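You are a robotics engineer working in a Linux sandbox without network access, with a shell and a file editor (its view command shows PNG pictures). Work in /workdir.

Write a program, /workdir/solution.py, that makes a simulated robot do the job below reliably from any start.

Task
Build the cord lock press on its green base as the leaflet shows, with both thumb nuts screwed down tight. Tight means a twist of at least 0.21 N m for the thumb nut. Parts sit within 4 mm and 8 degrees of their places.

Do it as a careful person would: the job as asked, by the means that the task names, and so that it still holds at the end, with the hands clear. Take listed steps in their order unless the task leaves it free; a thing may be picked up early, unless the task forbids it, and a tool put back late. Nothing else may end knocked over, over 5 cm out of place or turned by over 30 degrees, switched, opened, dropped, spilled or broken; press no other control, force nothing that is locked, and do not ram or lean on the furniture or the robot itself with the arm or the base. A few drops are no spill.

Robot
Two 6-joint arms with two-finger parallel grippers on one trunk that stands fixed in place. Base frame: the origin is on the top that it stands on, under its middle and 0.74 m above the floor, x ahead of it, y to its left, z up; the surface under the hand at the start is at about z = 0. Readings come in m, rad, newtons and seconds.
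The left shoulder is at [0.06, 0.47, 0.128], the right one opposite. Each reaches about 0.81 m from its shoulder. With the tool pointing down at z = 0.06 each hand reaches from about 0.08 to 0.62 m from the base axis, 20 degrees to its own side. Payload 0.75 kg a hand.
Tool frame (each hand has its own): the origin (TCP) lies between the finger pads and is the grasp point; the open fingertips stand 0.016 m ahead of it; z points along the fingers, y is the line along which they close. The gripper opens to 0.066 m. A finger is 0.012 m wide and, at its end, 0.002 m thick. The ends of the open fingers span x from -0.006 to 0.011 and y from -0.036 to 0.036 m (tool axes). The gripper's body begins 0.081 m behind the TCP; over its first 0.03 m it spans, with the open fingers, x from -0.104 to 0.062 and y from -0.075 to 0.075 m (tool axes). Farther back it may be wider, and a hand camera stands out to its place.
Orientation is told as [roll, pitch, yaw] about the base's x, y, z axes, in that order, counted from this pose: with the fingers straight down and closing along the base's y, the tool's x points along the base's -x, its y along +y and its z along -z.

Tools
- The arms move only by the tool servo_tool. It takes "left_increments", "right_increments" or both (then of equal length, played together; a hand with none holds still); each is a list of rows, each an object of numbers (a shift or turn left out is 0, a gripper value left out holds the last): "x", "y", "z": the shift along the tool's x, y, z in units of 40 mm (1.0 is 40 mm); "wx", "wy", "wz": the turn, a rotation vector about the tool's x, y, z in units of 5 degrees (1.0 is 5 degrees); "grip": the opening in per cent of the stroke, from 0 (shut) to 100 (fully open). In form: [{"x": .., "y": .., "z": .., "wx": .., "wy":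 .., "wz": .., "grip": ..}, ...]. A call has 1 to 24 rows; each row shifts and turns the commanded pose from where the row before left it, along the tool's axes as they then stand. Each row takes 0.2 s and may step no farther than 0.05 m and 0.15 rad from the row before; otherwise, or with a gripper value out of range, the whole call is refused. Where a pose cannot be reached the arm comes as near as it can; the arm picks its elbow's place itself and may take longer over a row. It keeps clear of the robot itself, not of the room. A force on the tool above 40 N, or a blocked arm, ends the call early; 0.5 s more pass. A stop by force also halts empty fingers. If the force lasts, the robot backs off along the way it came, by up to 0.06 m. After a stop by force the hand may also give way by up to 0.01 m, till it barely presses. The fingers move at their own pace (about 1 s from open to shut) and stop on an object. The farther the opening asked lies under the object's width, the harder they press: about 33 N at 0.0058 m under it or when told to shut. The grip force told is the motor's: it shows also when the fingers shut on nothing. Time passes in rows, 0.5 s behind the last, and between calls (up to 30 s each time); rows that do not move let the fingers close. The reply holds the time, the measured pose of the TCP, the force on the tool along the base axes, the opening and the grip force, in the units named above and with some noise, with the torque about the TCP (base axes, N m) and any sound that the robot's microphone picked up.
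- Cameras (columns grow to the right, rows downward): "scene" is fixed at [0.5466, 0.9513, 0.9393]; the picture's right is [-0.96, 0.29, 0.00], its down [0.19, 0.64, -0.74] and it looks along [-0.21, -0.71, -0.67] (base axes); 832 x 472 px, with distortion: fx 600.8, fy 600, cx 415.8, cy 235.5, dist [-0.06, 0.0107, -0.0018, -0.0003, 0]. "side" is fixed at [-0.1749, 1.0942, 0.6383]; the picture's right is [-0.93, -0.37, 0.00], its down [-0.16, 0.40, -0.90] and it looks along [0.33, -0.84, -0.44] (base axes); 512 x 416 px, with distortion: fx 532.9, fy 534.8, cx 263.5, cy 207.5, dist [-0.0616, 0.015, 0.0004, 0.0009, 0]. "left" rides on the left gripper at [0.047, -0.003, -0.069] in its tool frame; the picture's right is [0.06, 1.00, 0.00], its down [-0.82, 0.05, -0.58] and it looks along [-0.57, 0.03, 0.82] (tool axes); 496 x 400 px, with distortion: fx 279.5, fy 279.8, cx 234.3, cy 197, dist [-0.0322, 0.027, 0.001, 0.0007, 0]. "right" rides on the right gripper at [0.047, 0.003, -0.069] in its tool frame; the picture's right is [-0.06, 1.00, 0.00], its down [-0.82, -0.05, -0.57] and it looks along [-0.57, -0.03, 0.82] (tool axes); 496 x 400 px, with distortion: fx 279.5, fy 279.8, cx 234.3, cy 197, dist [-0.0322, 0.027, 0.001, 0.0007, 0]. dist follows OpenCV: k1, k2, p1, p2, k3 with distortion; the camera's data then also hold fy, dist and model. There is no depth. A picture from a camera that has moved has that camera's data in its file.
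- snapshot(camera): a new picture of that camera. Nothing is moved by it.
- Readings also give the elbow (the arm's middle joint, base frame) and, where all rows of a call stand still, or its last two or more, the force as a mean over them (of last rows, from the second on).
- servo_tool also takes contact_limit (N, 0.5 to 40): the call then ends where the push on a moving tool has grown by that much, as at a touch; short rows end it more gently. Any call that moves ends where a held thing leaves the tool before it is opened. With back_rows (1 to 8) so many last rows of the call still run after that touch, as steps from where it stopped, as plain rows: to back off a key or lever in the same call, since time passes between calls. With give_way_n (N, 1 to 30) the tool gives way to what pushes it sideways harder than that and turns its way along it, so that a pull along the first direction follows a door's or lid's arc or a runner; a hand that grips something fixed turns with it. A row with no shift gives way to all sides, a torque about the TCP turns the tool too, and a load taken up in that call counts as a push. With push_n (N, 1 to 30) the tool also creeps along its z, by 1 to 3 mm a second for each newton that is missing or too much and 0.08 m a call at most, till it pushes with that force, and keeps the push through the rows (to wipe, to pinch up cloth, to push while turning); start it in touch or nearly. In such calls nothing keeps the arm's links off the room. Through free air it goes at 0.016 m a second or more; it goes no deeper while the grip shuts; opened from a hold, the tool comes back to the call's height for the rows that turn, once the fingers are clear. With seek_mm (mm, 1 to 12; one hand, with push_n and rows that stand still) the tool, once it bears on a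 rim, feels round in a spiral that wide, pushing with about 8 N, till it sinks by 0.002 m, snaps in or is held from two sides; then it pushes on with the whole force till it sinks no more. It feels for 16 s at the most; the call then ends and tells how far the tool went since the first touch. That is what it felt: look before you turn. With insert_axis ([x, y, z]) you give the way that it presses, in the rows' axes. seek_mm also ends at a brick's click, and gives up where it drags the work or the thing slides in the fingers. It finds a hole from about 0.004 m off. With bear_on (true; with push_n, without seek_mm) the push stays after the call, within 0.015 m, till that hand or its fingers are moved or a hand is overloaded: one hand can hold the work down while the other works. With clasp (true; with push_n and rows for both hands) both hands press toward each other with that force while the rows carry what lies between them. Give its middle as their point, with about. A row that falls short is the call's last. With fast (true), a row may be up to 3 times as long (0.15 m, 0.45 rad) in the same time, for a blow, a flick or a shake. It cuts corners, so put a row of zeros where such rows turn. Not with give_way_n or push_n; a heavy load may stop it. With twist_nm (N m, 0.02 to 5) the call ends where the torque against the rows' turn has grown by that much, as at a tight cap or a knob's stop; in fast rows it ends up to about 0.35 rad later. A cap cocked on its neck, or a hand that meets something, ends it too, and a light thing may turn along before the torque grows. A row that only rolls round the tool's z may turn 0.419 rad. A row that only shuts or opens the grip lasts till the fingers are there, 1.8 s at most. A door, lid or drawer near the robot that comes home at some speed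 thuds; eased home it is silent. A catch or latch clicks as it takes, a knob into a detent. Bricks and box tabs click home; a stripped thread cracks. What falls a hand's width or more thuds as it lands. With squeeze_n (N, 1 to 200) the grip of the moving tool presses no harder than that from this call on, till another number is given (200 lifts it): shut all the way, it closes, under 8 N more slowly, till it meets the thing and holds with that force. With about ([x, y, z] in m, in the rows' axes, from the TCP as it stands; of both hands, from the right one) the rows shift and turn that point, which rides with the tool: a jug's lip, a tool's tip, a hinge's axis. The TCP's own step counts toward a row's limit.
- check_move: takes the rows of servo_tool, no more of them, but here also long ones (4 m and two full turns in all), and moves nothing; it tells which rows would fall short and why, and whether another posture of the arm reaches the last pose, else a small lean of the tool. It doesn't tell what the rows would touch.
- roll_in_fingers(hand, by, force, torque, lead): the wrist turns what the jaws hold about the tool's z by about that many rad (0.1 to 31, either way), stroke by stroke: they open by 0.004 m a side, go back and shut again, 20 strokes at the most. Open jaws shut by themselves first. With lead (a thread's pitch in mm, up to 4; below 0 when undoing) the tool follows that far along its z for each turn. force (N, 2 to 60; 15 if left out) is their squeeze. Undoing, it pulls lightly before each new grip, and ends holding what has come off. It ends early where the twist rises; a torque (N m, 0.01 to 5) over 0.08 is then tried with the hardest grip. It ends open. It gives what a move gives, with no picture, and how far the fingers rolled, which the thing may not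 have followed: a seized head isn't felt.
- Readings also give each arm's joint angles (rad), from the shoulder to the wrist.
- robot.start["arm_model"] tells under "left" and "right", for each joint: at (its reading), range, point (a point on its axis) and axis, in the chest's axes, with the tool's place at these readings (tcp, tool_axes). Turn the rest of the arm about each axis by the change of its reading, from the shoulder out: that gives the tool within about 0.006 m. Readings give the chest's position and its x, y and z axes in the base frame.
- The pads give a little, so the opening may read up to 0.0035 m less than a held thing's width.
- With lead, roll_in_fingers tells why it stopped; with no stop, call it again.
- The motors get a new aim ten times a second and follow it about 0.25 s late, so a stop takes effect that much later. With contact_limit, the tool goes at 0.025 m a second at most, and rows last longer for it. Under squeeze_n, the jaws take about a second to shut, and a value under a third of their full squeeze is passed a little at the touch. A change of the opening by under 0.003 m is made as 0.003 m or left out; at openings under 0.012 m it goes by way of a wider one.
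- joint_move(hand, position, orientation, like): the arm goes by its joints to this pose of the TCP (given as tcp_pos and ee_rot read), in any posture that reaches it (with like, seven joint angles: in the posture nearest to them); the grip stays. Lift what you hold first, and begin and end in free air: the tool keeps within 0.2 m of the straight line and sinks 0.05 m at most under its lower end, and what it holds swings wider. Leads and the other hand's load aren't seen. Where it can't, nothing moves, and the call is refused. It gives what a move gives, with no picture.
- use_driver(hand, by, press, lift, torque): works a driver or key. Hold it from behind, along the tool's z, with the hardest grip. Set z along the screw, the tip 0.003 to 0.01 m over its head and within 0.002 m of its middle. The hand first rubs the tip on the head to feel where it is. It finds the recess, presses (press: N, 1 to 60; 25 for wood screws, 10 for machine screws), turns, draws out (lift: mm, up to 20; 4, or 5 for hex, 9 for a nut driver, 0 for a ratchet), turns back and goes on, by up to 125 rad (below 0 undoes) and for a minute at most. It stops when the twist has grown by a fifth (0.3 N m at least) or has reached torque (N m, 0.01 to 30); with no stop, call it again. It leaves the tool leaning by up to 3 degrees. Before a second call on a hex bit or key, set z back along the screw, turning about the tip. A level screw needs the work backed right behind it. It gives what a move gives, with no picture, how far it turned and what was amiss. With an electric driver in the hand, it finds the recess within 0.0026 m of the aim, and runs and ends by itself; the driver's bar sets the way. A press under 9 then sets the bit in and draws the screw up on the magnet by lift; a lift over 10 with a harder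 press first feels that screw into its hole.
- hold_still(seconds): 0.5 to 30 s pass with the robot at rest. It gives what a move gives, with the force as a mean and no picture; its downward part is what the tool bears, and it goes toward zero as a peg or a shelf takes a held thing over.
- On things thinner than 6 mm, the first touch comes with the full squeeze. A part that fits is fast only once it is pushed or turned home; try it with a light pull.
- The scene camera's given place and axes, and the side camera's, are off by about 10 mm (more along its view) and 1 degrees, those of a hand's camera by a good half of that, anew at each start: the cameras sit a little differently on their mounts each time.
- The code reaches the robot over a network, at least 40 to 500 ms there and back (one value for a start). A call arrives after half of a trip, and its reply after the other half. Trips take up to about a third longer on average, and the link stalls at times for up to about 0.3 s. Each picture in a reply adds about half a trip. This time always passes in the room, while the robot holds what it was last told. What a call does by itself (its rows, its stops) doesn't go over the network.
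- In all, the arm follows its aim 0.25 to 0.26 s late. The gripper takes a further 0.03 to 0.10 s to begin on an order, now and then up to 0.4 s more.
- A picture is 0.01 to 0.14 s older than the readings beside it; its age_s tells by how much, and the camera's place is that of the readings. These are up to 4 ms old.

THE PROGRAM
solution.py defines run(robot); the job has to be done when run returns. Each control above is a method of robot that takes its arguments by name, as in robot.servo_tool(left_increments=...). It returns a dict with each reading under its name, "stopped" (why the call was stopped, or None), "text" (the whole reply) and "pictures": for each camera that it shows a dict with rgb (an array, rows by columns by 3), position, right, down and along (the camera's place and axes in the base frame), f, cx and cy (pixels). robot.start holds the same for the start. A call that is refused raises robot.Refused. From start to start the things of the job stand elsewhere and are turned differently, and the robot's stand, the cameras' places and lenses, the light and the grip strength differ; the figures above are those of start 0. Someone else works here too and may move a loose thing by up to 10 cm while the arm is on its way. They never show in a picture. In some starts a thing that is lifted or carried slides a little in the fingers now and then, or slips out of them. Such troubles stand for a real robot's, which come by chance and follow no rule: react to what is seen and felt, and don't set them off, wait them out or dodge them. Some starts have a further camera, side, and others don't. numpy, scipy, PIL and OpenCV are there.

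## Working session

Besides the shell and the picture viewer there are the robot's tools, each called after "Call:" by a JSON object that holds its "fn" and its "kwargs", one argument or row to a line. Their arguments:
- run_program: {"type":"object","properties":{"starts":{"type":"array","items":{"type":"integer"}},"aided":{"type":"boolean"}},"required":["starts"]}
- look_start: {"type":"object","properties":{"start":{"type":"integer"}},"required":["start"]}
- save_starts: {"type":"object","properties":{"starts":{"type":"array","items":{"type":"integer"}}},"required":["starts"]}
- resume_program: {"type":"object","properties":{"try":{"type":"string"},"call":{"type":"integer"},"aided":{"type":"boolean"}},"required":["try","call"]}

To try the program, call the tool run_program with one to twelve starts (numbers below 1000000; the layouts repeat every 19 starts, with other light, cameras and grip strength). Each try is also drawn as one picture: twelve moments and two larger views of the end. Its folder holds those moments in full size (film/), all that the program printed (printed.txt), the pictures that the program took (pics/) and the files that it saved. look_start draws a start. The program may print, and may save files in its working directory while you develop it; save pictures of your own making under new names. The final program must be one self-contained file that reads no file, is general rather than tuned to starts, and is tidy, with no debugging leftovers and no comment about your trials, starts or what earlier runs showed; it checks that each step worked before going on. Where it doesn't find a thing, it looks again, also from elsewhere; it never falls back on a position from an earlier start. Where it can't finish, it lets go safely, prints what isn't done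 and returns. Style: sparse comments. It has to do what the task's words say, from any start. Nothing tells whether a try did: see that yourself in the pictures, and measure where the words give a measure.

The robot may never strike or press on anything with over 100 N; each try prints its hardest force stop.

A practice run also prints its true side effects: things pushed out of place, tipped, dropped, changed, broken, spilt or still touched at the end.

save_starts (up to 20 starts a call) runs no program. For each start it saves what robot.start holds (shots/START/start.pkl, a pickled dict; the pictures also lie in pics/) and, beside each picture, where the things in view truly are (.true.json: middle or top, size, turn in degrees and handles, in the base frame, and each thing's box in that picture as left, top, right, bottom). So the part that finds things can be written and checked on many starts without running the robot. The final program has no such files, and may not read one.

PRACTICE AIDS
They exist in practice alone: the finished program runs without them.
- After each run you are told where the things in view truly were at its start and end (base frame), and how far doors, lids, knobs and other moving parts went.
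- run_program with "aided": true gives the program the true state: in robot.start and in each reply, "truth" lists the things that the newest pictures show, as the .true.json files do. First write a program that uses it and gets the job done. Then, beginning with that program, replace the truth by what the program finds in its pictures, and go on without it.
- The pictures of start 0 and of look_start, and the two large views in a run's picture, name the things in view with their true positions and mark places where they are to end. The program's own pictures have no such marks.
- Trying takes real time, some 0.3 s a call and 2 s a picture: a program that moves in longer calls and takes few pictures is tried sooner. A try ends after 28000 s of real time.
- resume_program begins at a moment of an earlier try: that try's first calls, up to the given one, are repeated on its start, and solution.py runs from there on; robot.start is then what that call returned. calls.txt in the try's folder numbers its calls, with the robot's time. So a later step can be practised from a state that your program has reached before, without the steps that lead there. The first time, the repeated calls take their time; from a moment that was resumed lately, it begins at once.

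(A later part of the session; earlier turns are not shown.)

```bash
cd /workdir && sed -n 1,340p src/g_job.py
```

```text
# ---------------------------------------------------------------- the job

SURVEY = [(0.30, 0.16, 0.28, 0, 0), (0.37, 0.10, 0.24, -20, 5), (0.36, 0.22, 0.26, -70, -5),
          (0.25, 0.13, 0.25, -95, 0), (0.22, 0.12, 0.25, -140, -10), (0.25, 0.26, 0.25, -150, -10),
          (0.17, 0.16, 0.27, -25, -10), (0.25, 0.30, 0.27, 25, -10), (0.37, 0.33, 0.26, 5, 0),
          (0.33, 0.41, 0.27, -55, 0)]
REST = (0.29, 0.43, 0.27, 0, 0)
TIP_HEIGHT = {NEST: 12, COLLAR: 7, SPRING: 14, PLATE: 2, PUNCH: 29.5, BAR: 3, NUT: 4}
DROPS = {COLLAR: (0, 0.007, 0.014, 0.021), PUNCH: (0.003, 0.007)}
YAWS = np.arange(-180, 180, 15) * DEG
TILTS = {UPRIGHT: (-10, 0, 10, 20, 30), LYING: (-110, -90, -70, -45, -35, 45, 55, 70, 90, 110),
         INVERTED: (-135, -125, 135, 145, 180)}
OUT_OF_SIGHT = flat(-9, 0)
HOVER = 45 * MM
POST_TOP = 134 * MM
PITCH, NUT_FREE, NUT_NEAR = 1.25 * MM, 124.5 * MM, 123.2 * MM
TIGHT = 0.29


@dataclass(eq=False)
class Seat:
    """Where a part belongs on the base, and the height at which its foot enters."""
    kind: Kind
    x: float
    z: float
    entry: float
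    part: Thing = None
    tight: bool = False


def seats_in_order():
    plan = [(NEST, POCKETS, 14, 22), (COLLAR, POSTS, 22, 134), (SPRING, POSTS, 42, 134),
            (PLATE, [0], 87, 134), (PUNCH, POCKETS, 70, 98), (BAR, [0], 108, 134), (NUT, POSTS, 129, 134)]
    return [Seat(kind, x * MM, z * MM, entry * MM) for kind, places, z, entry in plan for x in places]


def outlook(side, x, y, z, yaw, tilt):
    s = -SIDES[side]
    return tool_pose((x, s * y, z), s * yaw * DEG, tilt * DEG)


def grasp(kind, tilt=0.0):
    """The tool's pose on a part, with the fingers closing across it and tilted against its axis."""
    if abs(tilt) < 32 * DEG:
        height = MM * (TIP_HEIGHT[kind] + 5 * np.cos(tilt) + 5.5 * abs(np.sin(tilt)))
    else:
        height = (kind.body.low + kind.body.high) / 2 + MM
    if abs(tilt) > 120 * DEG:
        height = min(height, kind.height - 9 * MM)
    return tool_pose((0, 0, height), 0, tilt) @ pose((-2 * MM * (tilt != 0), 0, -11.5 * MM))


def holds(kind, rest):
    """The tool's poses on a resting part; a lying one can also be taken by its ends."""
    found = [grasp(kind, tilt * DEG) for tilt in TILTS[rest]]
    if rest == LYING:
        found += [pose((0, 0, kind.height / 2), rot(0, 0, swing) @ rot(0, np.pi / 2, 0) @ rot(0, 0, roll))
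                  @ up(-14.5 * MM) for swing in (-0.35, 0, 0.35) for roll in (-np.pi / 2, np.pi / 2)]
    return found


def tilt_of(hold):
    return np.arccos(np.clip(-hold[2, 2], -1, 1))


def rest_after(hold):
    """The nearest to upright that a part so held can be put down."""
    return int(tilt_of(hold) > 62 * DEG) + int(tilt_of(hold) > 155 * DEG)


def width(kind, hold=DOWN):
    return kind.height if abs(hold[2, 1]) > 0.7 else 2 * kind.body.ry


def turns(kind, rest=UPRIGHT):
    """Moves that leave a resting part looking the same and its y axis level."""
    spins = [flat(0, 0, yaw) for yaw in (YAWS if kind.round and rest != LYING else (0, np.pi))]
    if rest == LYING and kind in REVERSIBLE:
        spins += [spin @ resting(kind, INVERTED) for spin in spins]
    return spins


class Job:
    def __init__(self, robot):
        self.link = Link(robot)
        self.arms = {side: Arm(self.link, side) for side in SIDES}
        self.world = Map()
        self.seats = seats_in_order()
        self.clutter, self.scenery = np.zeros((0, 2)), {}
        self.attempt, self.failed = None, []
        self.tours, self.last_view = 0, None
        self.away, self.uncalibrated = set(SIDES), set(SIDES)
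        self.base = self.world.add(BASE, OUT_OF_SIGHT, np.zeros((6, 6)))

    def all_of(self, kind):
        return [thing for thing in self.world.things if thing.kind is kind]

    def held(self, side):
        return next((thing for thing in self.world.things if thing.parent == side), None)

    def obstacles(self, *without):
        things = [thing for thing in self.world.things if thing not in without and thing.parent not in SIDES]
        return Obstacles(things, self.world, self.clutter)

    # ---- moving

    def tool(self, side):
        return self.world.tool(side, self.arms[side].joints)

    def in_hand(self, thing):
        return self.world.mount[thing.parent] @ thing.local

    def travel(self, side, T, opening=None):
        for other in self.away - {side}:
            self.travel_alone(other, outlook(other, *REST))
        self.away = {side}
        self.travel_alone(side, T, opening)

    def travel_alone(self, side, T, opening=None):
        arm, load, offsets = self.arms[side], self.held(side), self.world.offsets[side]
        points = hand_points(max(arm.opening, opening or 0))
        if load:
            points = np.vstack([points, apply(self.in_hand(load), thing_points(load.kind))])
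        path, short = route(side, arm.joints + offsets, self.world.joints(side, T) + offsets,
                            points, self.obstacles())
        debug('route', side, len(path), short)
        arm.move([q - offsets for q in path], opening, pace=0.7 if load else 1.0)

    def reach(self, side, T, **tolerances):
        self.arms[side].trim(self.world.joints(side, T), **tolerances)

    def slide(self, side, T, stride=20 * MM):
        """Goes straight to a pose nearby in short moves, each set right by the readings."""
        start = self.tool(side)
        change = gap(start, T)
        count = int(norm(change[:3]) / stride) + 1
        for n in range(1, count + 1):
            self.arms[side].nudge(self.world.joints(side, start @ step(change * n / count)))

    def rise(self, side, height):
        self.slide(side, up(height) @ self.tool(side), 25 * MM)

    def lower(self, side, T, stride=10 * MM):
        """Goes down the upright line to a pose; tells how far above it the tool came to rest."""
        def left():
            return self.tool(side)[2, 3] - T[2, 3]

        for height in np.linspace(left(), 0, max(int(left() / stride), 0) + 2)[1:]:
            for _ in range(4):
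                self.arms[side].nudge(self.world.joints(side, up(height) @ T))
                if left() < height + 2.5 * MM:
                    break
            debug('catch', side, up(height) @ T)
            if left() > height + 4 * MM:
                break
        return left()

    # ---- looking

    def look(self, side, *wanted):
        """Takes a picture and refines the map by it; tells of each wanted thing if it is there."""
        world, view = self.world, self.arms[side].picture()
        world.enter(view)
        self.last_view, load, seen = view, self.held(side), {}
        if load:
            seen[load] = self.follow(load, view, self.slip_cov(load), 100)
        for thing in wanted:
            if thing not in seen:
                seen[thing] = self.follow(thing, view, self.push_cov(thing), 36)
        for thing in world.things:
            if thing not in seen and thing.parent not in SIDES and world.in_view(thing, view)[2, 3] < 0.33:
                seen[thing] = self.follow(thing, view, self.push_cov(thing) / 9)
        debug('look', view, seen, wanted)
        return [seen[thing] for thing in wanted]

    def follow(self, thing, view, drift, at_most=0):
        """Measures a thing that may have shifted a little or, failing that, a good deal."""
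        self.world.loosen(thing, drift)
        seen = self.world.measure(thing, view)
        if seen is False and at_most:
            self.world.loosen(thing, at_most * drift)
            seen = self.world.measure(thing, view)
            if not seen:
                self.world.loosen(thing, -at_most * drift)
        return seen

    def slip_cov(self, thing):
        by_tool = adjoint(inv(self.in_hand(thing)) @ up(10 * MM))
        return by_tool @ spread(0.5 * MM, 0.1 * MM, 0.5 * MM, 0.003, 0.015, 0.003) @ by_tool.T

    @staticmethod
    def push_cov(thing):
        if thing.kind is DRAWING:
            return np.zeros((6, 6))
        return level_cov(thing.kind, thing.local, 0.15 * MM if thing.parent else MM, 0)

    def tour(self):
        """Pictures of the whole table from both hands, from other places each time."""
        views = []
        shift = np.sin(self.tours * np.array([1.0, 0.55, 0, 2.1, 0])) ** 2 * (0.03, -0.03, 0, 20, 0)
        self.tours += 1
        for side, arm in self.arms.items():
            for n, place in enumerate(SURVEY):
                self.travel(side, outlook(side, *(place + shift)), 0.03 if n == 3 else FULL_OPENING)
                views.append(arm.picture())
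            if side in self.uncalibrated:
                self.world.mount[side] = fit_fingers(views[-len(SURVEY):], nominal_mount(side))
                self.uncalibrated.remove(side)
        return views

    def close_ups(self, kind, T):
        """Pictures of a place from up to four sides."""
        views, obstacles, points = [], self.obstacles(), hand_points(FULL_OPENING)
        x, y, _ = middle_of(kind, T)
        for yaw in heading(T) + np.arange(4) * np.pi / 2:
            poses = [flat(x, y, yaw + aside) @ tool_pose((-back, 0, z), 0, tilt) for aside in (0, -0.5, 0.5)
                     for back, z, tilt in ((0.05, 0.09, 0), (0.07, 0.07, 0.3), (0.07, 0.16, 0))]
            score, side, P = best((min(self.ease(side, P, 0, points, obstacles), 0.7) - 0.02 * n
                                   + 0.2 * (side in self.away), side, P)
                                  for side in SIDES for n, P in enumerate(poses))
            if score > 0.4:
                self.travel(side, P, FULL_OPENING)
                self.look(side)
                views.append(self.last_view)
        self.world.ready(views)
        return views

    def survey(self):
        """Finds the base and everything that stands loose anew."""
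        views = self.tour()
        for _ in range(2 if self.tours == 1 else 1):
            self.recognise(views)
            self.review_seats(views)
            self.discover(views)
            self.world.refine(views)
        self.clutter = find_clutter(self.world, views)
        parts = [thing for thing in self.world.things if thing.kind in PARTS]
        for kind in PARTS:
            if kind.round and kind not in self.scenery and not lacking(self.world, kind):
                self.scenery[kind] = lures(views, kind, parts)
        debug('survey', views)

    def recognise(self, views):
        """Keeps in the map what the views still show in its place."""
        world = self.world
        world.ready(views)
        loose = [thing for thing in world.things if thing.parent is None and thing.kind not in (BASE, DRAWING)]
        for thing in loose:
            world.forget(thing)
        if not locate_base(world, views, self.base):
            raise Trouble('the base was not found')
        world.refine(views)
        for thing in loose:
            _, score, T = try_guess(world, views, thing.kind, thing.local, 1.5 * MM)
            debug('kept', thing.kind.name, score)
            if convincing(thing.kind, score - 0.1):
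                world.add(thing.kind, T, guess_cov(thing.kind, T, 2 * MM))
        world.reopen()
        world.refine(views)

    def review_seats(self, views):
        """Notes parts of the top layer that are gone, and lost parts that fell into place."""
        world, filled = self.world, [seat for seat in self.seats if seat.part]
        for seat in filled:
            if seat.kind is filled[-1].kind:
                score, support = rate(world, views, seat.part)
                debug('review', seat.kind.name, score, support)
                if support and score < 0.4:
                    world.forget(seat.part)
                    seat.part = None
        empty = [seat for seat in self.seats if not seat.part]
        for seat in empty:
            if self.tours > 1 and seat.kind is empty[0].kind and lacking(world, seat.kind):
                support, score, _ = try_guess(world, views, seat.kind, self.seat_pose(seat), 0.5 * MM)
                debug('review empty', seat.kind.name, score, support)
                if score > 0.72:
                    self.enter_seat(world.add(seat.kind, np.eye(4), np.eye(6)), seat, np.eye(4))

    def discover(self, views):
        """Adds to the map the things that it lacks; what may have fallen is looked at closely first."""
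        world, fallen = self.world, self.tours > 1
        for score, suspicion, T, kind in candidates(world, views, self.scenery, fallen):
            taken = any(overlap(kind, T, thing.kind, thing.local) for thing in world.things if thing.parent is None)
            if taken or not lacking(world, kind):
                continue
            if fallen and kind.round and convincing(kind, score + 0.12):
                close = self.close_ups(kind, T)
                if len(close) > 1:
                    score, T = best_guess(world, close, kind, flat(*middle_of(kind, T)[:2]), True)
                    score -= suspicion
            debug('found', kind, score, T, suspicion)
            if convincing(kind, score):
                world.add(kind, T, guess_cov(kind, T, 2 * MM))

    # ---- planning

    def ease(self, side, T, height, points, obstacles):
        """How well the hand can work at a pose and up to a height above it; near 0 it barely can."""
        if T[2, 2] > -0.5 or apply(T, HAND)[:, 2].min() < 4 * MM:
            return -1.0
        joints = np.array([inverse(side, up(h) @ T) for h in (0, height)])
        room = min(map(joint_room, joints))
        if room < 0 or np.abs(joints[0] - joints[1]).max() > 1.5:
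            return -1.0
        clear = obstacles.clearance(apply(T, points))
        failures = sum(hand == side and norm(gap(T, B) / np.repeat([0.02, 0.3], 3)) < 1 for hand, B in self.failed)
        if clear < 2 * MM:
            return 10 * (clear + 4 * MM) - 0.01 * failures
        clear = (clear + obstacles.clearance(apply(up(8 * MM) @ T, points))) / 2
        return 0.06 + (min(clear / 0.012, 1.0) * min(0.5 + room / 0.5, 1.0) + clear) * 0.6 ** failures

    def best_pick(self, side, kind, T, hold, obstacles):
        """The ease of taking a part that rests at T, and the turn of the part that gives it."""
        points = hand_points(width(kind, hold) + 14 * MM)
        return best((self.ease(side, T @ turn @ hold, HOVER, points, obstacles), turn)
                    for turn in turns(kind, rest_of(T)))

    def seat_pose(self, seat):
        if seat.kind is PUNCH:
            return self.world.where(self.all_of(PLATE)[0]) @ pose((seat.x, 0, -17.2 * MM))
        return self.world.where(self.base) @ pose((seat.x, 0, seat.z))

    def best_place(self, side, seat, hold):
        """The ease and the turn of a part on its seat, and how far above the seat it is let go."""
        obstacles, points = self.obstacles(), hand_points(width(seat.kind) + 8 * MM)
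        options = []
        for turn in turns(seat.kind):
            T = self.seat_pose(seat) @ turn @ hold
            outward = -unit(T[:2, 0]) @ self.world.where(self.base)[:2, 0] * np.sign(seat.x)
            for drop in DROPS.get(seat.kind, (0,)):
                score = self.ease(side, up(drop) @ T, seat.entry - seat.z + 8 * MM - drop, points, obstacles)
                options.append((score * (1 - 25 * drop - 0.12 * outward), turn, drop))
                if score > 0.55:
                    break
        return best(options)

    def best_seat(self, side, kind, hold):
        if tilt_of(hold) > (1 if kind is NUT else 60) * DEG:
            return -1.0, None
        return best((self.best_place(side, seat, hold)[0], seat)
```

```bash
cd /workdir && sed -n 340,660p src/g_job.py; cat dev/x3.py dev/hooks.py src/y_tools.py dev/rec.py
```

```text
        return best((self.best_place(side, seat, hold)[0], seat)
                    for seat in self.seats if seat.kind is kind and not seat.part)

    def takers(self, kind, rest):
        """Hands and holds that bring a part nearer to its seat from a way of resting."""
        options = [(side, hold) for side in SIDES for hold in holds(kind, rest)]
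        if rest != UPRIGHT:
            return [(side, hold) for side, hold in options if rest_after(hold) < rest]
        return [max(options, key=lambda o: self.best_seat(o[0], kind, o[1])[0] - 0.4 * tilt_of(o[1]))]

    def best_spot(self, side, thing, hold):
        """A free place on the table to put a part down, from where its way can go on."""
        kind, rest, obstacles = thing.kind, rest_after(hold), self.obstacles(thing)
        here = (self.tool(side) if thing.parent else thing.local)[:2, 3]
        points, body, takers = hand_points(width(kind, hold) + 10 * MM), thing_points(kind), self.takers(kind, rest)
        yaws = YAWS[::2] if rest == LYING else [0] if kind.round else YAWS[:12:2]
        places = [(x, y) for x in np.arange(0.14, 0.46, 0.025) for y in np.arange(-0.35, 0.36, 0.025)]
        options = []
        for place in sorted(places, key=lambda place: norm(place - here)):
            for T in (flat(*place, yaw) @ resting(kind, rest) for yaw in yaws):
                room = obstacles.clearance(apply(T, body), 0.04)
                if room < 0.02 or len(options) > 20 + 5 * len(yaws):
                    continue
                score, turn = best((self.ease(side, T @ turn @ hold, HOVER, points, obstacles), turn)
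                                   for turn in turns(kind, rest))
                if score > 0.35:
                    score = min(score, max(self.best_pick(hand, kind, T, grip, obstacles)[0] for hand, grip in takers))
                if score > 0.35:
                    options.append((score + 10 * room - norm(place - here), T @ turn))
        return best(options)

    def advance(self, kind):
        """Fits a part of a kind or, if no hand can as it rests, puts it down in a better way."""
        loose = [thing for thing in self.all_of(kind) if thing.parent is None]
        if not loose:
            raise Trouble(f'no {kind.name} was found')
        direct, indirect = [], []
        for rest in {rest_of(thing.local) for thing in loose}:
            for side, hold in ((side, hold) for side in SIDES for hold in holds(kind, rest)):
                placing, seat = self.best_seat(side, kind, hold)
                for thing in (thing for thing in loose if rest_of(thing.local) == rest):
                    picking, turn = self.best_pick(side, kind, thing.local, hold, self.obstacles(thing))
                    plan = side, thing, turn, hold
                    if min(picking, placing) > 0.3:
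                        score = min(picking, placing) + 0.3 * (picking + placing) - 0.4 * tilt_of(hold)
                        direct.append((score, plan, seat))
                    if picking > 0:
                        gain = (rest - rest_after(hold)) * (picking > 0.3) - 0.2 * (width(kind, hold) != width(kind))
                        slant = 1 + (thing.local @ turn @ hold)[2, 2]
                        indirect.append((picking * (1 - slant) + gain, plan))
        if direct:
            _, plan, seat = best(direct)
            self.pick(*plan)
            return self.place(*plan[:2], seat)
        for _, (side, thing, turn, hold) in sorted(indirect, key=lambda option: -option[0])[:6]:
            if self.best_spot(side, thing, hold)[0] > 0:
                self.pick(side, thing, turn, hold)
                return self.put_down(side, thing)
        raise Trouble(f'no hand can bring a {kind.name} to its place')

    # ---- handling

    def pick(self, side, thing, turn, hold):
        arm, kind, span = self.arms[side], thing.kind, width(thing.kind, hold)
        self.world.attach(thing, None, thing.local @ turn, guess_cov(kind, thing.local @ turn, MM))
        debug('pick', side, kind.name, thing.local[:2, 3], rest_of(thing.local), round(tilt_of(hold) / DEG), span)

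        def at(height):
            return up(height) @ thing.local @ hold

        self.attempt = side, at(0)
        self.travel(side, at(HOVER), span + 14 * MM)
        if not all(self.look(side, thing)):
            raise Trouble(f'the {kind.name} is not where it was')
        clear = apply(thing.local, thing_points(kind))[:, 2].max() - apply(at(0), FINGER)[:, 2].min() + 6 * MM
        self.slide(side, at(clear))
        self.reach(side, at(clear), sideways=1.2 * MM, upward=3 * MM)
        self.slide(side, at(0), 12 * MM)
        if not all(self.look(side, thing)):
            raise Trouble(f'the {kind.name} is not between the fingers')
        self.reach(side, at(0), sideways=0.8 * MM, upward=1.5 * MM, tries=5)
        before = inv(self.tool(side)) @ thing.local
        arm.grip(0.0)
        debug('gripped', arm.opening, arm.read('finger_force'))
        if abs(arm.opening + 1.5 * MM - span) > 3.5 * MM:
            raise Trouble(f'the fingers did not close on the {kind.name}')
        before[1, 3] -= 0.7 * middle_of(kind, before)[1]
        self.world.attach(thing, side, inv(self.world.mount[side]) @ before,
                          spread(MM, MM, 0.3 * MM, 0.01, 0.01, 0.01))
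        self.rise(side, HOVER)
        if not all(self.look(side, thing)):
            raise Trouble(f'the {kind.name} did not come up with the hand')
        self.attempt = None

    def put_down(self, side, thing):
        kind, arm = thing.kind, self.arms[side]
        score, *spot = self.best_spot(side, thing, inv(self.in_hand(thing)))
        if not spot:
            raise Trouble(f'there is no room to put the {kind.name} down')
        debug('spot', score, spot[0][:2, 3], rest_of(spot[0]))

        def at(height):
            return up(height) @ spot[0] @ inv(self.in_hand(thing))

        self.travel(side, at(HOVER))
        self.look(side, thing)
        self.slide(side, at(8 * MM))
        self.reach(side, at(8 * MM), sideways=2 * MM, upward=3 * MM)
        self.lower(side, at(-2 * MM), 6 * MM)
        arm.grip(arm.opening + 14 * MM)
        self.world.attach(thing, None, spot[0], guess_cov(kind, spot[0], 1.5 * MM))
        self.rise(side, HOVER)
        if not all(self.look(side, thing)):
            raise Trouble(f'the {kind.name} does not rest as it was put')

    def enter_seat(self, thing, seat, turn):
        cov = spread(0.6 * MM, 0.6 * MM, 0.6 * MM, 0.003, 0.003, 1e-5 if thing.kind.round else 0.008)
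        self.world.attach(thing, self.base, pose((seat.x, 0, seat.z)) @ turn, cov)
        seat.part = thing

    def sight_base(self, side, thing, above, anchors):
        """Looks past the held part at what it is to go on."""
        ahead = unit(above[:3, 0] * (-1, -1, 0))
        aside = np.cross((0, 0, 1), ahead)
        shifts = [(-60, 0)] * thing.kind.round + [(-30, y * sign) for y in (50, 90) for sign in (1, -1)]
        sightings = 0
        for along, across in shifts:
            T = pose(MM * (along * ahead + across * aside)) @ above
            if joint_room(inverse(side, T)) > -0.05 and sightings < 2 - thing.kind.round:
                self.travel(side, T)
                sightings += all(self.look(side, *anchors))
        if not sightings:
            raise Trouble('the base is not where it was')

    def place(self, side, thing, seat):
        arm, kind = self.arms[side], thing.kind
        score, turn, drop = self.best_place(side, seat, inv(self.in_hand(thing)))
        debug('place', seat.x, score, heading(turn), drop)
        if score < 0.05:
            raise Trouble(f'the {kind.name} sits badly in the fingers')
        anchors = [self.base] + (self.all_of(PLATE) if kind is PUNCH else [])

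        def at(z):
            return up(z - seat.z) @ self.seat_pose(seat) @ turn @ inv(self.in_hand(thing))

        def goes_in():
            if kind is NUT:
                return self.lower(side, at(seat.z - 2 * MM), 4 * MM) < 4.5 * MM
            end = seat.z + drop
            if self.lower(side, at(max(seat.entry - 22 * MM, end))) > 4 * MM:
                return False
            self.lower(side, at(end), 18 * MM)
            self.look(side, thing)
            return self.tool(side)[2, 3] - at(end)[2, 3] < 4 * MM

        self.sight_base(side, thing, at(POST_TOP + 15 * MM), anchors)
        self.travel(side, at(seat.entry + 20 * MM))
        self.attempt = side, at(seat.z + drop)
        for _ in range(3):
            self.slide(side, at(seat.entry + 6 * MM))
            self.reach(side, at(seat.entry + 6 * MM), sideways=1 * MM)
            self.look(side, thing, *(anchors if kind.round else ()))
            self.reach(side, at(seat.entry + 4 * MM))
            if goes_in():
                break
            self.rise(side, at(seat.entry + 6 * MM)[2, 3] - self.tool(side)[2, 3])
        else:
            raise Trouble(f'the {kind.name} does not go in')
        self.attempt = None
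        if kind is NUT:
            arm.roll(max(arm.rolled, min(arm.rolled + 2, self.swing(side, self.seat_pose(seat))[1])))
            self.enter_seat(thing, seat, turn)
            return self.screw(side, seat, NUT_NEAR)
        arm.grip(width(kind) + 10 * MM)
        self.enter_seat(thing, seat, turn)
        self.world.loosen(thing, spread(0, 0, 1.5 * MM, 0.01, 0.01, 0))
        self.rise(side, max(HOVER, seat.entry - seat.z))
        seen = self.look(side, thing, self.base)[0]
        debug('seated', thing, gap(pose((seat.x, 0, seat.z)) @ turn, thing.local))
        self.enter_seat(thing, seat, turn)
        if seen is False:
            raise Trouble(f'the {kind.name} did not stay in its place')

    # ---- the nuts

    def swing(self, side, T):
        """The wrist's angles between which the hand can turn a nut at T."""
        q, obstacles = self.world.joints(side, T @ grasp(NUT)), self.obstacles()
        runs = [[]]
        for angle in np.arange(-2.4, 2.41, 0.1):
            q[5] = SIDES[side] * angle
            if obstacles.clearance(apply(self.world.tool(side, q), HAND)) > 12 * MM:
                runs[-1].append(angle)
            else:
                runs.append([])
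        run = max(runs, key=len) or [0.0, 0.5]
        return run[0], run[-1]

    def at_nut(self, side, nut, angle):
        q = self.world.joints(side, self.world.where(nut) @ grasp(NUT))
        q[5] = SIDES[side] * angle
        return self.world.tool(side, q)

    def screw(self, side, seat, height=0.0):
        """Turns a nut stroke by stroke, down to a height or until it is tight; then lifts the hand."""
        nut, arm = seat.part, self.arms[side]
        first, last = self.swing(side, self.world.where(nut))
        frictions, resisted, seat.tight = [], seat.tight, False
        for _ in range(int(80 / (last - first)) + 8):
            arm.grip(width(NUT) + 14 * MM)
            arm.roll(first)
            frictions.append(-arm.twist)
            self.world.loosen(nut, spread(0, 0, 0.5 * MM, 0, 0, 0))
            if not all(self.look(side, nut)):
                raise Trouble('the nut is not between the fingers')
            if nut.local[2, 3] < height:
                break
            self.reach(side, self.at_nut(side, nut, first), sideways=1.0 * MM, upward=1.5 * MM, tries=4)
            arm.grip(0.0)
            self.check_nut(arm)
            friction = max(np.median(frictions), 0.08)
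            if resisted:
                twist = self.wring(arm, friction)
                seat.tight, resisted = twist > TIGHT, twist > 0.15
                if seat.tight:
                    break
            else:
                try:
                    arm.roll(last, 0.3 if nut.local[2, 3] > NUT_FREE else 0.1, twist_nm=0.14)
                    resisted = arm.twist - friction > 0.14
                except Stopped as stop:
                    debug('stop', stop)
                    resisted = True
                debug('stroke', arm.rolled - first, arm.twist, frictions[-1], nut.local[2, 3])
            self.check_nut(arm)
            nut.local = nut.local @ up(-PITCH * (arm.rolled - first) / (2 * np.pi))
        else:
            raise Trouble('the nut does not come down tight')
        arm.grip(width(NUT) + 14 * MM)
        self.rise(side, HOVER)

    @staticmethod
    def check_nut(arm):
        if abs(arm.opening - width(NUT)) > 3 * MM:
            raise Trouble('the fingers do not hold the nut')

    @staticmethod
    def wring(arm, friction):
        """Twists a gripped nut in small steps, past a corner if the fingers slide; gives the most it withstood."""
        most = 0.0
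        for _ in range(16):
            arm.roll(arm.rolled + 0.05)
            debug('twist', arm.twist, arm.opening, arm.rolled - SIDES[arm.side] * arm.joints[5])
            most = max(most, arm.twist - friction)
            if most > TIGHT + 0.04 or arm.opening < width(NUT) - 2.2 * MM:
                break
        arm.roll(arm.rolled - 0.04)
        return most

    def tighten(self, seat, height=0.0):
        nut = seat.part
        side = max(SIDES, key=lambda side: self.best_place(side, seat, grasp(NUT))[0])
        first = self.swing(side, self.world.where(nut))[0]

        def at(rise):
            return up(rise) @ self.at_nut(side, nut, first)

        self.travel(side, at(HOVER), width(NUT) + 14 * MM)
        if not all(self.look(side, nut)):
            raise Trouble('the nut is not where it was')
        self.slide(side, at(16 * MM))
        self.reach(side, at(16 * MM), sideways=1.5 * MM, upward=3 * MM)
        self.slide(side, at(0), 10 * MM)
        self.screw(side, seat, height)

    # ---- the whole

    def get_clear(self):
        """Brings the hands up and empty out of whatever they were doing."""
        for side in list(self.away):
            arm, load = self.arms[side], self.held(side)
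            if load and arm.opening < width(load.kind, inv(self.in_hand(load))) - 6 * MM:
                self.world.forget(load)
                load = None
            if not load and self.tool(side)[2, 3] < 0.2:
                arm.grip(min(arm.opening + 10 * MM, FULL_OPENING))
            if self.tool(side)[2, 3] < 0.2:
                self.rise(side, min(0.2 - self.tool(side)[2, 3], 0.12))
            if load:
                self.put_down(side, load)

    def build(self):
        unsure, setbacks = True, 0
        while setbacks < 20:
            try:
                if unsure:
                    self.get_clear()
                    self.survey()
                    unsure = False
                debug('checkpoint', self)
                empty = [seat for seat in self.seats if not seat.part]
                if empty:
                    self.advance(empty[0].kind)
                    continue
                for seat in self.seats[-2:]:
                    if seat.part.local[2, 3] > NUT_FREE:
                        self.tighten(seat, NUT_NEAR)
                for seat in self.seats[-2:] * 2:
                    self.tighten(seat)
                break
            except Trouble as trouble:
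                debug('trouble', trouble)
                self.failed += [self.attempt] if self.attempt else []
                unsure, setbacks, self.attempt = True, setbacks + 1, None
        for side in list(self.away):
            self.travel(side, outlook(side, *REST))
def run(robot):
    job=dev_job(robot,globals().get('RESUME'))
    try:
        job.build()
    except Exception:
        say(traceback.format_exc())
    say('END',sum(bool(s.part) for s in job.seats),[s.tight for s in job.seats[-2:]],'troubles',len(TROUBLES),'t=%.0f real=%.0f cpu=%.0f'%(job.link.state['clock'],time.time()-T0,time.process_time()))
    TAP[0].save()
import os, traceback, copy, resource
LOG=open('log.txt','w'); TAP=[None]; JOB=[None]
def say(*a): print(f'[{TAP[0].n if TAP[0] else 0}]',*a,file=LOG,flush=True)
KINDS={k.name:k for k in list(NAMES.values())+[DRAWING]}
class Pk(pickle.Pickler):
    def persistent_id(s,o):
        if isinstance(o,Kind): return ('k',o.name)
        if isinstance(o,Link): return ('l',)
        if isinstance(o,type) and o.__name__ in('Thing','Seat','Map','Arm','Job','View','Match'): return ('c',o.__name__)
def dump(o):
    if isinstance(o,Kind): return ('K',o.name)
    return o
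def freeze(job):
    memo={}
    def f(o):
        if isinstance(o,Kind): return {'__k':o.name}
        if isinstance(o,Link): return {'__l':1}
        if isinstance(o,View): return {'__v':dict(side=o.side,pic=dict(rgb=cv2.imencode('.jpg',o.rgb,[1,95])[1],f=o.focal[0],fy=o.focal[1],cx=o.centre[0],cy=o.centre[1],dist=o.dist),joints=o.joints,opening=o.opening,camera=o.camera,free=np.packbits(o.free>0))}
        if o is job.scenery and o:
            if len(o)!=len(NSC): NSC[:]=o; pickle.dump({k.name:v for k,v in o.items()},open('ck/scenery.pk','wb'))
            return {'__s':1}
        if type(o).__name__ in('Thing','Seat','Map','Arm','Job'):
            if id(o) not in memo:
                memo[id(o)]={'__c':type(o).__name__}; memo[id(o)]['d']={k:f(v) for k,v in o.__dict__.items()}
            return memo[id(o)]
        if isinstance(o,dict): return {k:f(v) for k,v in o.items()}
        if isinstance(o,list): return [f(v) for v in o]
        return o
    return f(job)
def thaw(d,link,folder=None):
    memo={}
    def f(o):
        if isinstance(o,dict):
            if '__k' in o: return KINDS[o['__k']]
            if '__l' in o: return link
            if '__v' in o:
                o=o['__v']; v=View(o['side'],dict(o['pic'],rgb=cv2.imdecode(o['pic']['rgb'],1)),o['joints'],o['opening']); v.camera=o['camera']; v.free=np.unpackbits(o['free']).reshape(v.free.shape).astype(np.float32); return v
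            if '__s' in o:
                if not folder: return {}
                return {KINDS[k]:v for k,v in pickle.load(open(folder+'/scenery.pk','rb')).items()}
            if '__c' in o:
                if id(o) not in memo:
                    c=globals()[o['__c']]; x=memo[id(o)]=c.__new__(c); x.__dict__.update({k:f(v) for k,v in o['d'].items()})
                return memo[id(o)]
            return {k:f(v) for k,v in o.items()}
        if isinstance(o,list): return [f(v) for v in o]
        return o
    return f(d)
def truth_of(kind,p):
    c=[t for t in TAP[0].truth or [] if NAMES.get(t['name']) is kind]
    return min(c,key=lambda t:norm(np.array(t['centre'])-p)) if c else None
def debug(tag,*a):
    job=JOB[0]
    if resource.getrusage(0).ru_maxrss>520e3: raise MemoryError('dev guard')
    if tag=='rated': return
    if tag=='kept':
        if a[1]<.8: say('kept',a[0],round(a[1],2))
        return
    if tag=='found':
        if job.tours>1 and a[1]>.5: k,sc,T,su=a; c=middle_of(k,T); tr=truth_of(k,c); say('FOUND',k.name,round(sc,2),round(su,2),c*1e3,'rest',rest_of(T),T[:3,2],tr and (tr['centre'],tr['yaw'],tr['tilt']))
        return
    if tag=='checkpoint':
        os.makedirs('ck',exist_ok=True); a[0].last_view=None; pickle.dump(freeze(a[0]),open(f'ck/{TAP[0].n}.pkl','wb')); say('CHECKPOINT t=%.0f real=%.0f mem=%d'%(job.link.state['clock'],time.time()-T0,resource.getrusage(0).ru_maxrss//1024)); return
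    if tag=='look':
        view,seen,wanted=a; os.makedirs('ov',exist_ok=True); cv2.imwrite(f'ov/{TAP[0].n:04d}.jpg',show(job.world,view,1.5)); out=[]
        for t in wanted:
            s=f'{t.kind.name}={seen.get(t)}'
            if t.parent in SIDES: H=job.in_hand(t); s+=f' hand {H[:3,3]*1e3} axis {H[:3,2]/DEG}'
            else:
                W=job.world.where(t); tr=truth_of(t.kind,W[:3,3]); s+=f' {W[:3,3]*1e3}'+(f' {heading(W)/DEG:.1f}' if not t.kind.round else '')+(f" T{tr['centre']} {tr['yaw']} {tr.get('tilt','')}" if tr else '')
            out.append(s)
        say('look',*out,'missing:',[t.kind.name for t,v in seen.items() if v is False]); return
    if tag=='survey':
        seen={}
        for sh in TAP[0].shots[-20:]:
            for t in sh['truth'] or []:
                if t['name'] in NAMES and t['name']!='press base': seen[(t['name'],*np.round(t['centre'],2))]=t
        out=[]; used=set()
        for th in job.world.things:
            if th.parent is None and th.kind not in(DRAWING,BASE):
                c=middle_of(th.kind,th.local); m=[k for k,t in seen.items() if NAMES[t['name']] is th.kind and norm(np.array(t['centre'])-c)<.012]
                used|=set(m)
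                if not m and seen: out.append(f'FALSE {th.kind.name} {c}')
        out+=[f"UNFOUND {t['name']} {t['centre']} yaw {t['yaw']} tilt {t.get('tilt')}" for k,t in seen.items() if k not in used and t['centre'][2]<.026]
        say('survey',len(job.world.things),'clutter',len(job.clutter),*out); return
    if tag=='trouble':
        say('TROUBLE',a[0]); TROUBLES.append(1)
        if len(TROUBLES)>MAXT: raise KeyError('too many')
        return
    if tag=='trim': say('  trim n=%d'%a[0],np.array(a[1:])*1e3); return
    if tag=='catch':
        side,T=a; say('  at',(job.tool(side)[:3,3]-T[:3,3])*1e3,'F',job.arms[side].read('contact_force'),'lag',(job.arms[side].command+SAG-job.arms[side].joints)*1e3); return
    if tag=='seated': say('SEATED',a[0].kind.name,a[1]*1e3); return
    say(tag,*[round(float(x),4) if isinstance(x,(float,np.floating)) else x for x in a])
T0=time.time(); TROUBLES=[]; NSC=[]; MAXT=6
def dev_job(robot,resume=None):
    tap=TAP[0]=Tap(robot)
    if resume:
        job=thaw(pickle.load(open(resume,'rb')),Link(tap),os.path.dirname(resume)); tap.n=int(os.path.basename(resume)[:-4])
        fresh=Job(tap)
        if 'base' not in job.__dict__: job.base=job.all_of(BASE)[0]; job.uncalibrated=set()
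        for a,b in zip(fresh.seats,job.seats): a.part=b.part; a.tight=getattr(b,'tight',False)
        job.seats=fresh.seats
        for k,v in fresh.__dict__.items(): job.__dict__.setdefault(k,v)
        for side in SIDES:
            for k,v in fresh.arms[side].__dict__.items(): job.arms[side].__dict__.setdefault(k,v)
    else: job=Job(tap)
    JOB[0]=job; return job
import pickle, time
np.set_printoptions(precision=2,suppress=True,linewidth=190)
NAMES={'press base':BASE,'press nest':NEST,'stop collar':COLLAR,'return spring':SPRING,'punch plate':PLATE,'brass punch':PUNCH,'palm bar':BAR,'thumb nut':NUT,'punch holder':HOLDER}
def overlay(view,items,scale=2,gamma=.8):
    a=cv2.resize((255*(view.rgb[:,:,::-1]/255.)**gamma).astype(np.uint8),None,fx=scale,fy=scale,interpolation=cv2.INTER_CUBIC)
    for uv,col in items:
        for p in uv:
            if np.all(np.abs(p)<3000): cv2.circle(a,tuple(np.round(((p+.5)*scale-.5)*16).astype(int)),10,col,-1,cv2.LINE_AA,4)
    return a
def show(m,view,scale=2):
    items=[]
    for t in m.things:
        if t.parent in set(SIDES)-{view.side}: continue
        T=m.in_view(t,view); p=Fit(view,t.kind,T,None,m.blockers(t,view)).contour(T)[0]
        items.append((view.pixels(apply(T,p)),(0,255,255) if t.parent is None else (255,255,0)))
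    return overlay(view,items,scale)
def mont(ims,cols,out):
    h=max(i.shape[0] for i in ims); w=max(i.shape[1] for i in ims)
    M=np.zeros(((len(ims)+cols-1)//cols*h,cols*w,3),np.uint8)
    for k,i in enumerate(ims): M[k//cols*h:k//cols*h+i.shape[0],k%cols*w:k%cols*w+i.shape[1]]=i
    cv2.imwrite(out,M)
def load_views(path):
    d=pickle.load(open(path,'rb')); V=[]; state=d['start']; shots=iter(d['shots']); objs={}
    class L: pass
    for name,kw,r in d['log']:
        if 'clock' in r: state=r
        if name=='snapshot':
            s=next(shots); L.state=state
            if s['pic']['rgb'].ndim<3: s['pic']['rgb']=cv2.imdecode(s['pic']['rgb'],1)
            if s['cam'] in SIDES: a=Arm(L,s['cam']); V.append(View(s['cam'],s['pic'],a.joints,a.opening)); V[-1].n=s['n']; V[-1].truth=s['truth']
            for t in s['truth'] or []: objs.setdefault((t['name'],*np.round(t['centre'],2)),t)
    return V,list(objs.values())
DBG=[]
def debug(*a): DBG.append(a)
class Tap:
    def __init__(s,robot):
        s.robot=robot; s.start=robot.start; s.Refused=robot.Refused; s.shots=[]; s.state=robot.start; s.n=0; s.log=[]
        s.truth=robot.start.get('truth')
    def __getattr__(s,name):
        def f(**kw):
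            r=getattr(s.robot,name)(**kw); s.n+=1
            if r.get('truth'): s.truth=r['truth']
            if 'clock' in r: s.state=r
            s.log.append((name,kw,{k:v for k,v in r.items() if k not in('pictures',)}))
            if name=='snapshot':
                c=kw['camera']; s.shots.append(dict(cam=c,n=s.n,pic=dict(r['pictures'][c],rgb=cv2.imencode('.png',r['pictures'][c]['rgb'])[1]),width=s.state.get(c+'_width'),truth=r.get('truth')))
            return r
        return f
    def save(s): pickle.dump(dict(shots=s.shots,start={k:v for k,v in s.start.items() if k!='pictures'},log=s.log),open('rec.pkl','wb'))
```

```bash
cd /workdir && cat src/a_geom.py src/f_room.py
```

```text
"""Builds the cord lock press, measuring every grasp and fit with the hand cameras."""
from dataclasses import dataclass
from functools import cached_property, lru_cache

import cv2
import numpy as np
from scipy.linalg import block_diag
from scipy.spatial.transform import Rotation

MM = 1e-3
DEG = np.pi / 180
DOWN = np.diag([-1.0, 1.0, -1.0])
SIDES = {'left': -1, 'right': 1}


class Trouble(Exception):
    """A step did not work and may be tried again."""


def best(options):
    return max(options, key=lambda option: option[0], default=(-1.0,))


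# ---------------------------------------------------------------- poses

def rot(*vector):
    return cv2.Rodrigues(np.array(vector, float))[0]


def pose(position=(0, 0, 0), axes=np.eye(3)):
    T = np.eye(4)
    T[:3, :3], T[:3, 3] = axes, position
    return T


def flat(x, y, yaw=0.0, z=0.0):
    return pose((x, y, z), rot(0, 0, yaw))


def up(height):
    return pose((0, 0, height))


def inv(T):
    return pose(-T[:3, :3].T @ T[:3, 3], T[:3, :3].T)


def apply(T, points):
    return np.asarray(points) @ T[:3, :3].T + T[:3, 3]


def step(change):
    return pose(change[:3], rot(*change[3:]))


def gap(A, B):
    D = inv(A) @ B
    return np.r_[D[:3, 3], Rotation.from_matrix(D[:3, :3]).as_rotvec()]


def adjoint(T):
    R = T[:3, :3]
    return np.block([[R, np.cross(T[:3, 3], R.T).T], [np.zeros((3, 3)), R]])


def norm(v):
    return np.linalg.norm(v, axis=-1)


def unit(v):
    return v / np.maximum(norm(v), 1e-12)[..., None]


def square_up(columns):
    u, _, v = np.linalg.svd(np.array(columns, float).T)
    return u @ v


def heading(T):
    return np.arctan2(T[1, 0], T[0, 0])


def tool_pose(position, yaw, tilt=0.0):
    """Tool whose camera looks along yaw, with the fingers swung forward by tilt."""
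    return pose(position, rot(0, 0, yaw) @ rot(0, -tilt, 0) @ DOWN)


# ---------------------------------------------------------------- kinematics

UPPER_ARM = np.array([0.05955, 0, 0.3])
FOREARM, WRIST_TO_TCP = 0.3, 0.1997
JOINT_LOW = np.array([-2.9, -1.7, 0.42, -2.9, 0.25, -2.9])
JOINT_HIGH = np.array([2.9, 1.12, 2.9, 2.9, 2.08, 2.9])


def shoulder(side):
    return np.array([0.06, -0.47 * SIDES[side], 0.128])


def forward(side, q):
    s = SIDES[side]
    return (pose(shoulder(side), rot(0, 0, s * q[0]) @ rot(0, q[1], 0))
            @ pose(UPPER_ARM, rot(0, q[2], 0))
            @ pose((0, 0, FOREARM), rot(0, 0, s * q[3]) @ rot(0, q[4], 0) @ rot(0, 0, s * q[5]))
            @ up(WRIST_TO_TCP))


def inverse(side, T):
    """Joint angles for a tool pose; beyond reach, those of the stretched arm."""
    s, upper = SIDES[side], norm(UPPER_ARM)
    w = T[:3, 3] - WRIST_TO_TCP * T[:3, 2] - shoulder(side)
    waist, crook = np.arctan2(w[1], w[0]), np.arctan2(UPPER_ARM[0], UPPER_ARM[2])
    bend = np.arccos(np.clip((w @ w - upper ** 2 - FOREARM ** 2) / (2 * upper * FOREARM), -1, 1))
    lift = (np.arctan2(np.hypot(w[0], w[1]), w[2]) - crook
            - np.arctan2(FOREARM * np.sin(bend), upper + FOREARM * np.cos(bend)))
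    M = (rot(0, 0, waist) @ rot(0, lift + bend + crook, 0)).T @ T[:3, :3]
    return np.array([s * waist, lift, bend + crook, s * np.arctan2(M[1, 2], M[0, 2]),
                     np.arccos(np.clip(M[2, 2], -1, 1)), s * np.arctan2(M[2, 1], -M[2, 0])])


def elbow_room(q):
    """A wall may stand beside a shoulder, so the elbow keeps from leaning out there."""
    return 0.1 + np.sin(q[0]) * (rot(0, q[1], 0) @ unit(UPPER_ARM))[0] * (q[1] < 0)


def joint_room(q):
    return min((q - JOINT_LOW).min(), (JOINT_HIGH - q).min(), 3 * elbow_room(q))


def jacobian(side, q):
    T = forward(side, q)
    return np.array([gap(T, forward(side, q + d)) for d in np.eye(6) * 1e-5]).T / 1e-5


# ---------------------------------------------------------------- keeping clear

def lattice(xs, ys, zs):
    axes = [np.linspace(a, b, int(np.ceil((b - a) / 12)) + 1) for a, b in (xs, ys)]
    return MM * np.stack(np.meshgrid(*axes, zs), -1).reshape(-1, 3)


FINGER = np.vstack([lattice((low, high), (0, thick), [z]) for z, low, high, thick in (
    (16.5, -4, 8, 3), (8, -5, 10, 6), (0, -6, 11, 9), (-10, -8, 13, 13), (-20, -10, 16, 16),
    (-32, -12, 19, 21), (-46, -20, 28, 24), (-60, -20, 31, 36))])
HAND = np.vstack([
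    lattice((-27, 27), (-75, 75), [-81]), lattice((-27, -27), (-75, 75), [-95, -108]),
    lattice((27, 27), (-75, 75), [-95, -108]), lattice((47, 63), (-8, 8), [-70, -88]),
    lattice((27, 47), (-6, 6), [-81]), lattice((25, 25), (-25, 25), [-130, -155, -180]),
    *(lattice((x, x), (-26, 26), [0.23 * x - 74]) for x in range(-35, -110, -8)),
    lattice((-110, -110), (-22, 22), [-125, -145])])


def hand_points(opening):
    finger = FINGER + (0, opening / 2, 0)
    return np.vstack([finger, finger * (1, -1, 1), HAND])


def thing_points(kind):
    return outline(kind.solids, np.array([1.0, 0, 0]))[0][::3]


class Obstacles:
    """Upright rounded blocks (x, y, yaw, half length, half width, rounding, top)."""

    def __init__(self, things, world, clutter):
        blocks = [(0, 0, 0, 0, 0, 0.052, 0.045), (-0.008, 0, 0, 0, 0, 0.032, 1.0)]
        for side in SIDES:
            x, y, _ = shoulder(side)
            blocks += [(x, y, 0, 0, 0, 0.105, 0.03), (x, y, 0, 0, 0, 0.07, 0.4), (0, 2.2 * y, 0, 2, 0.49, 0, 1)]
        blocks += [(x, y, 0, 0, 0, 5 * MM, 0.04) for x, y in clutter]
        for thing in things:
            blocks += self.of_thing(thing.kind, world.where(thing))
        self.blocks = np.array(blocks)

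    @staticmethod
    def of_thing(kind, T):
        if kind is DRAWING:
            foot = T @ inv(DRAWING_POSE)
            return [(*apply(foot, (-0.35, (z - 0.056) * 0.51 + 0.1, 0))[:2], heading(foot), 0.47, 0.1, 0, z)
                    for z in np.arange(0.02, 0.29, 0.02)]
        blocks = []
        for s in kind.solids:
            ends = apply(T, [(s.x, 0, s.low), (s.x, 0, s.high)])
            axis = ends[1] - ends[0]
            if s.form == 'box':
                blocks.append((*ends[1, :2], heading(T), s.rx, s.ry, 0, ends[:, 2].max()))
            else:
                top = ends[:, 2].max() + s.rx * norm(unit(axis)[:2])
                blocks.append((*ends.mean(0)[:2], np.arctan2(axis[1], axis[0]), norm(axis[:2]) / 2, 0, s.rx, top))
        return blocks

    def clearance(self, points, most=0.03):
        middle = points[:, :2].mean(0)
        b = self.blocks
        b = b[(norm(b[:, :2] - middle) - b[:, 3:6].sum(1) < norm(points[:, :2] - middle).max() + most)
              & (b[:, 6] > points[:, 2].min() - most)]
        if not len(b):
            return most
        x, y, yaw, half_length, half_width, rounding, top = b.T
        points = points[points[:, 2] < top.max() + most]
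        dx, dy = points[:, :1] - x, points[:, 1:2] - y
        along = np.abs(dx * np.cos(yaw) + dy * np.sin(yaw)) - half_length
        across = np.abs(dy * np.cos(yaw) - dx * np.sin(yaw)) - half_width
        beside = np.hypot(np.maximum(along, 0), np.maximum(across, 0)) - rounding
        beside += np.minimum(np.maximum(along, across), 0)
        above = points[:, 2:] - top
        distance = np.where((beside > 0) & (above > 0), np.hypot(beside, above), np.maximum(beside, above))
        return min(distance.min(), most)


def raised(side, T, height, swing):
    """Joint angles for a pose lifted to a height, as much nearer or farther as the arm needs."""
    outward = unit((T[:3, 3] - shoulder(side)) * (1, 1, 0))
    axes = rot(*(swing * np.cross(outward, (0, 0, 1)))) @ T[:3, :3]
    for inward in sorted(np.arange(-0.15, 0.2, 0.01), key=abs):
        q = inverse(side, pose((*(T[:2, 3] - inward * outward[:2]), max(height, T[2, 3])), axes))
        if q[2] > JOINT_LOW[2] and elbow_room(q) > 0:
            break
    return np.clip(q, JOINT_LOW, JOINT_HIGH)


def route(side, start, goal, points, obstacles):
    """Joint angles to pass through, and by how much the way falls short of a safe distance."""
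    def room(q):
        placed = apply(forward(side, q), points)
        return min(obstacles.clearance(placed), placed[:, 2].min())

    A, B = forward(side, start), forward(side, goal)
    ends = [(A, room(start)), (B, room(goal))]
    paths = [[start, goal]] + [[start, raised(side, A, height, swing), raised(side, B, height, swing), goal]
                               for height in (0.11, 0.16, 0.2, 0.24) for swing in (0, 0.3)]
    best = (None, np.inf)
    for path in paths:
        short = 0.0
        for a, b in zip(path, path[1:]):
            for q in np.linspace(a, b, int(np.abs(b - a).max() / 0.04) + 2)[1:]:
                place = forward(side, q)[:3, 3]
                wanted = min(0.025, *(c - 2 * MM + 0.2 * norm(place - T[:3, 3]) for T, c in ends))
                short = max(short, wanted - room(q))
                if short >= best[1]:
                    break
        if short < best[1]:
            best = (path[1:], short)
        if short <= 0:
            break
    return best
```

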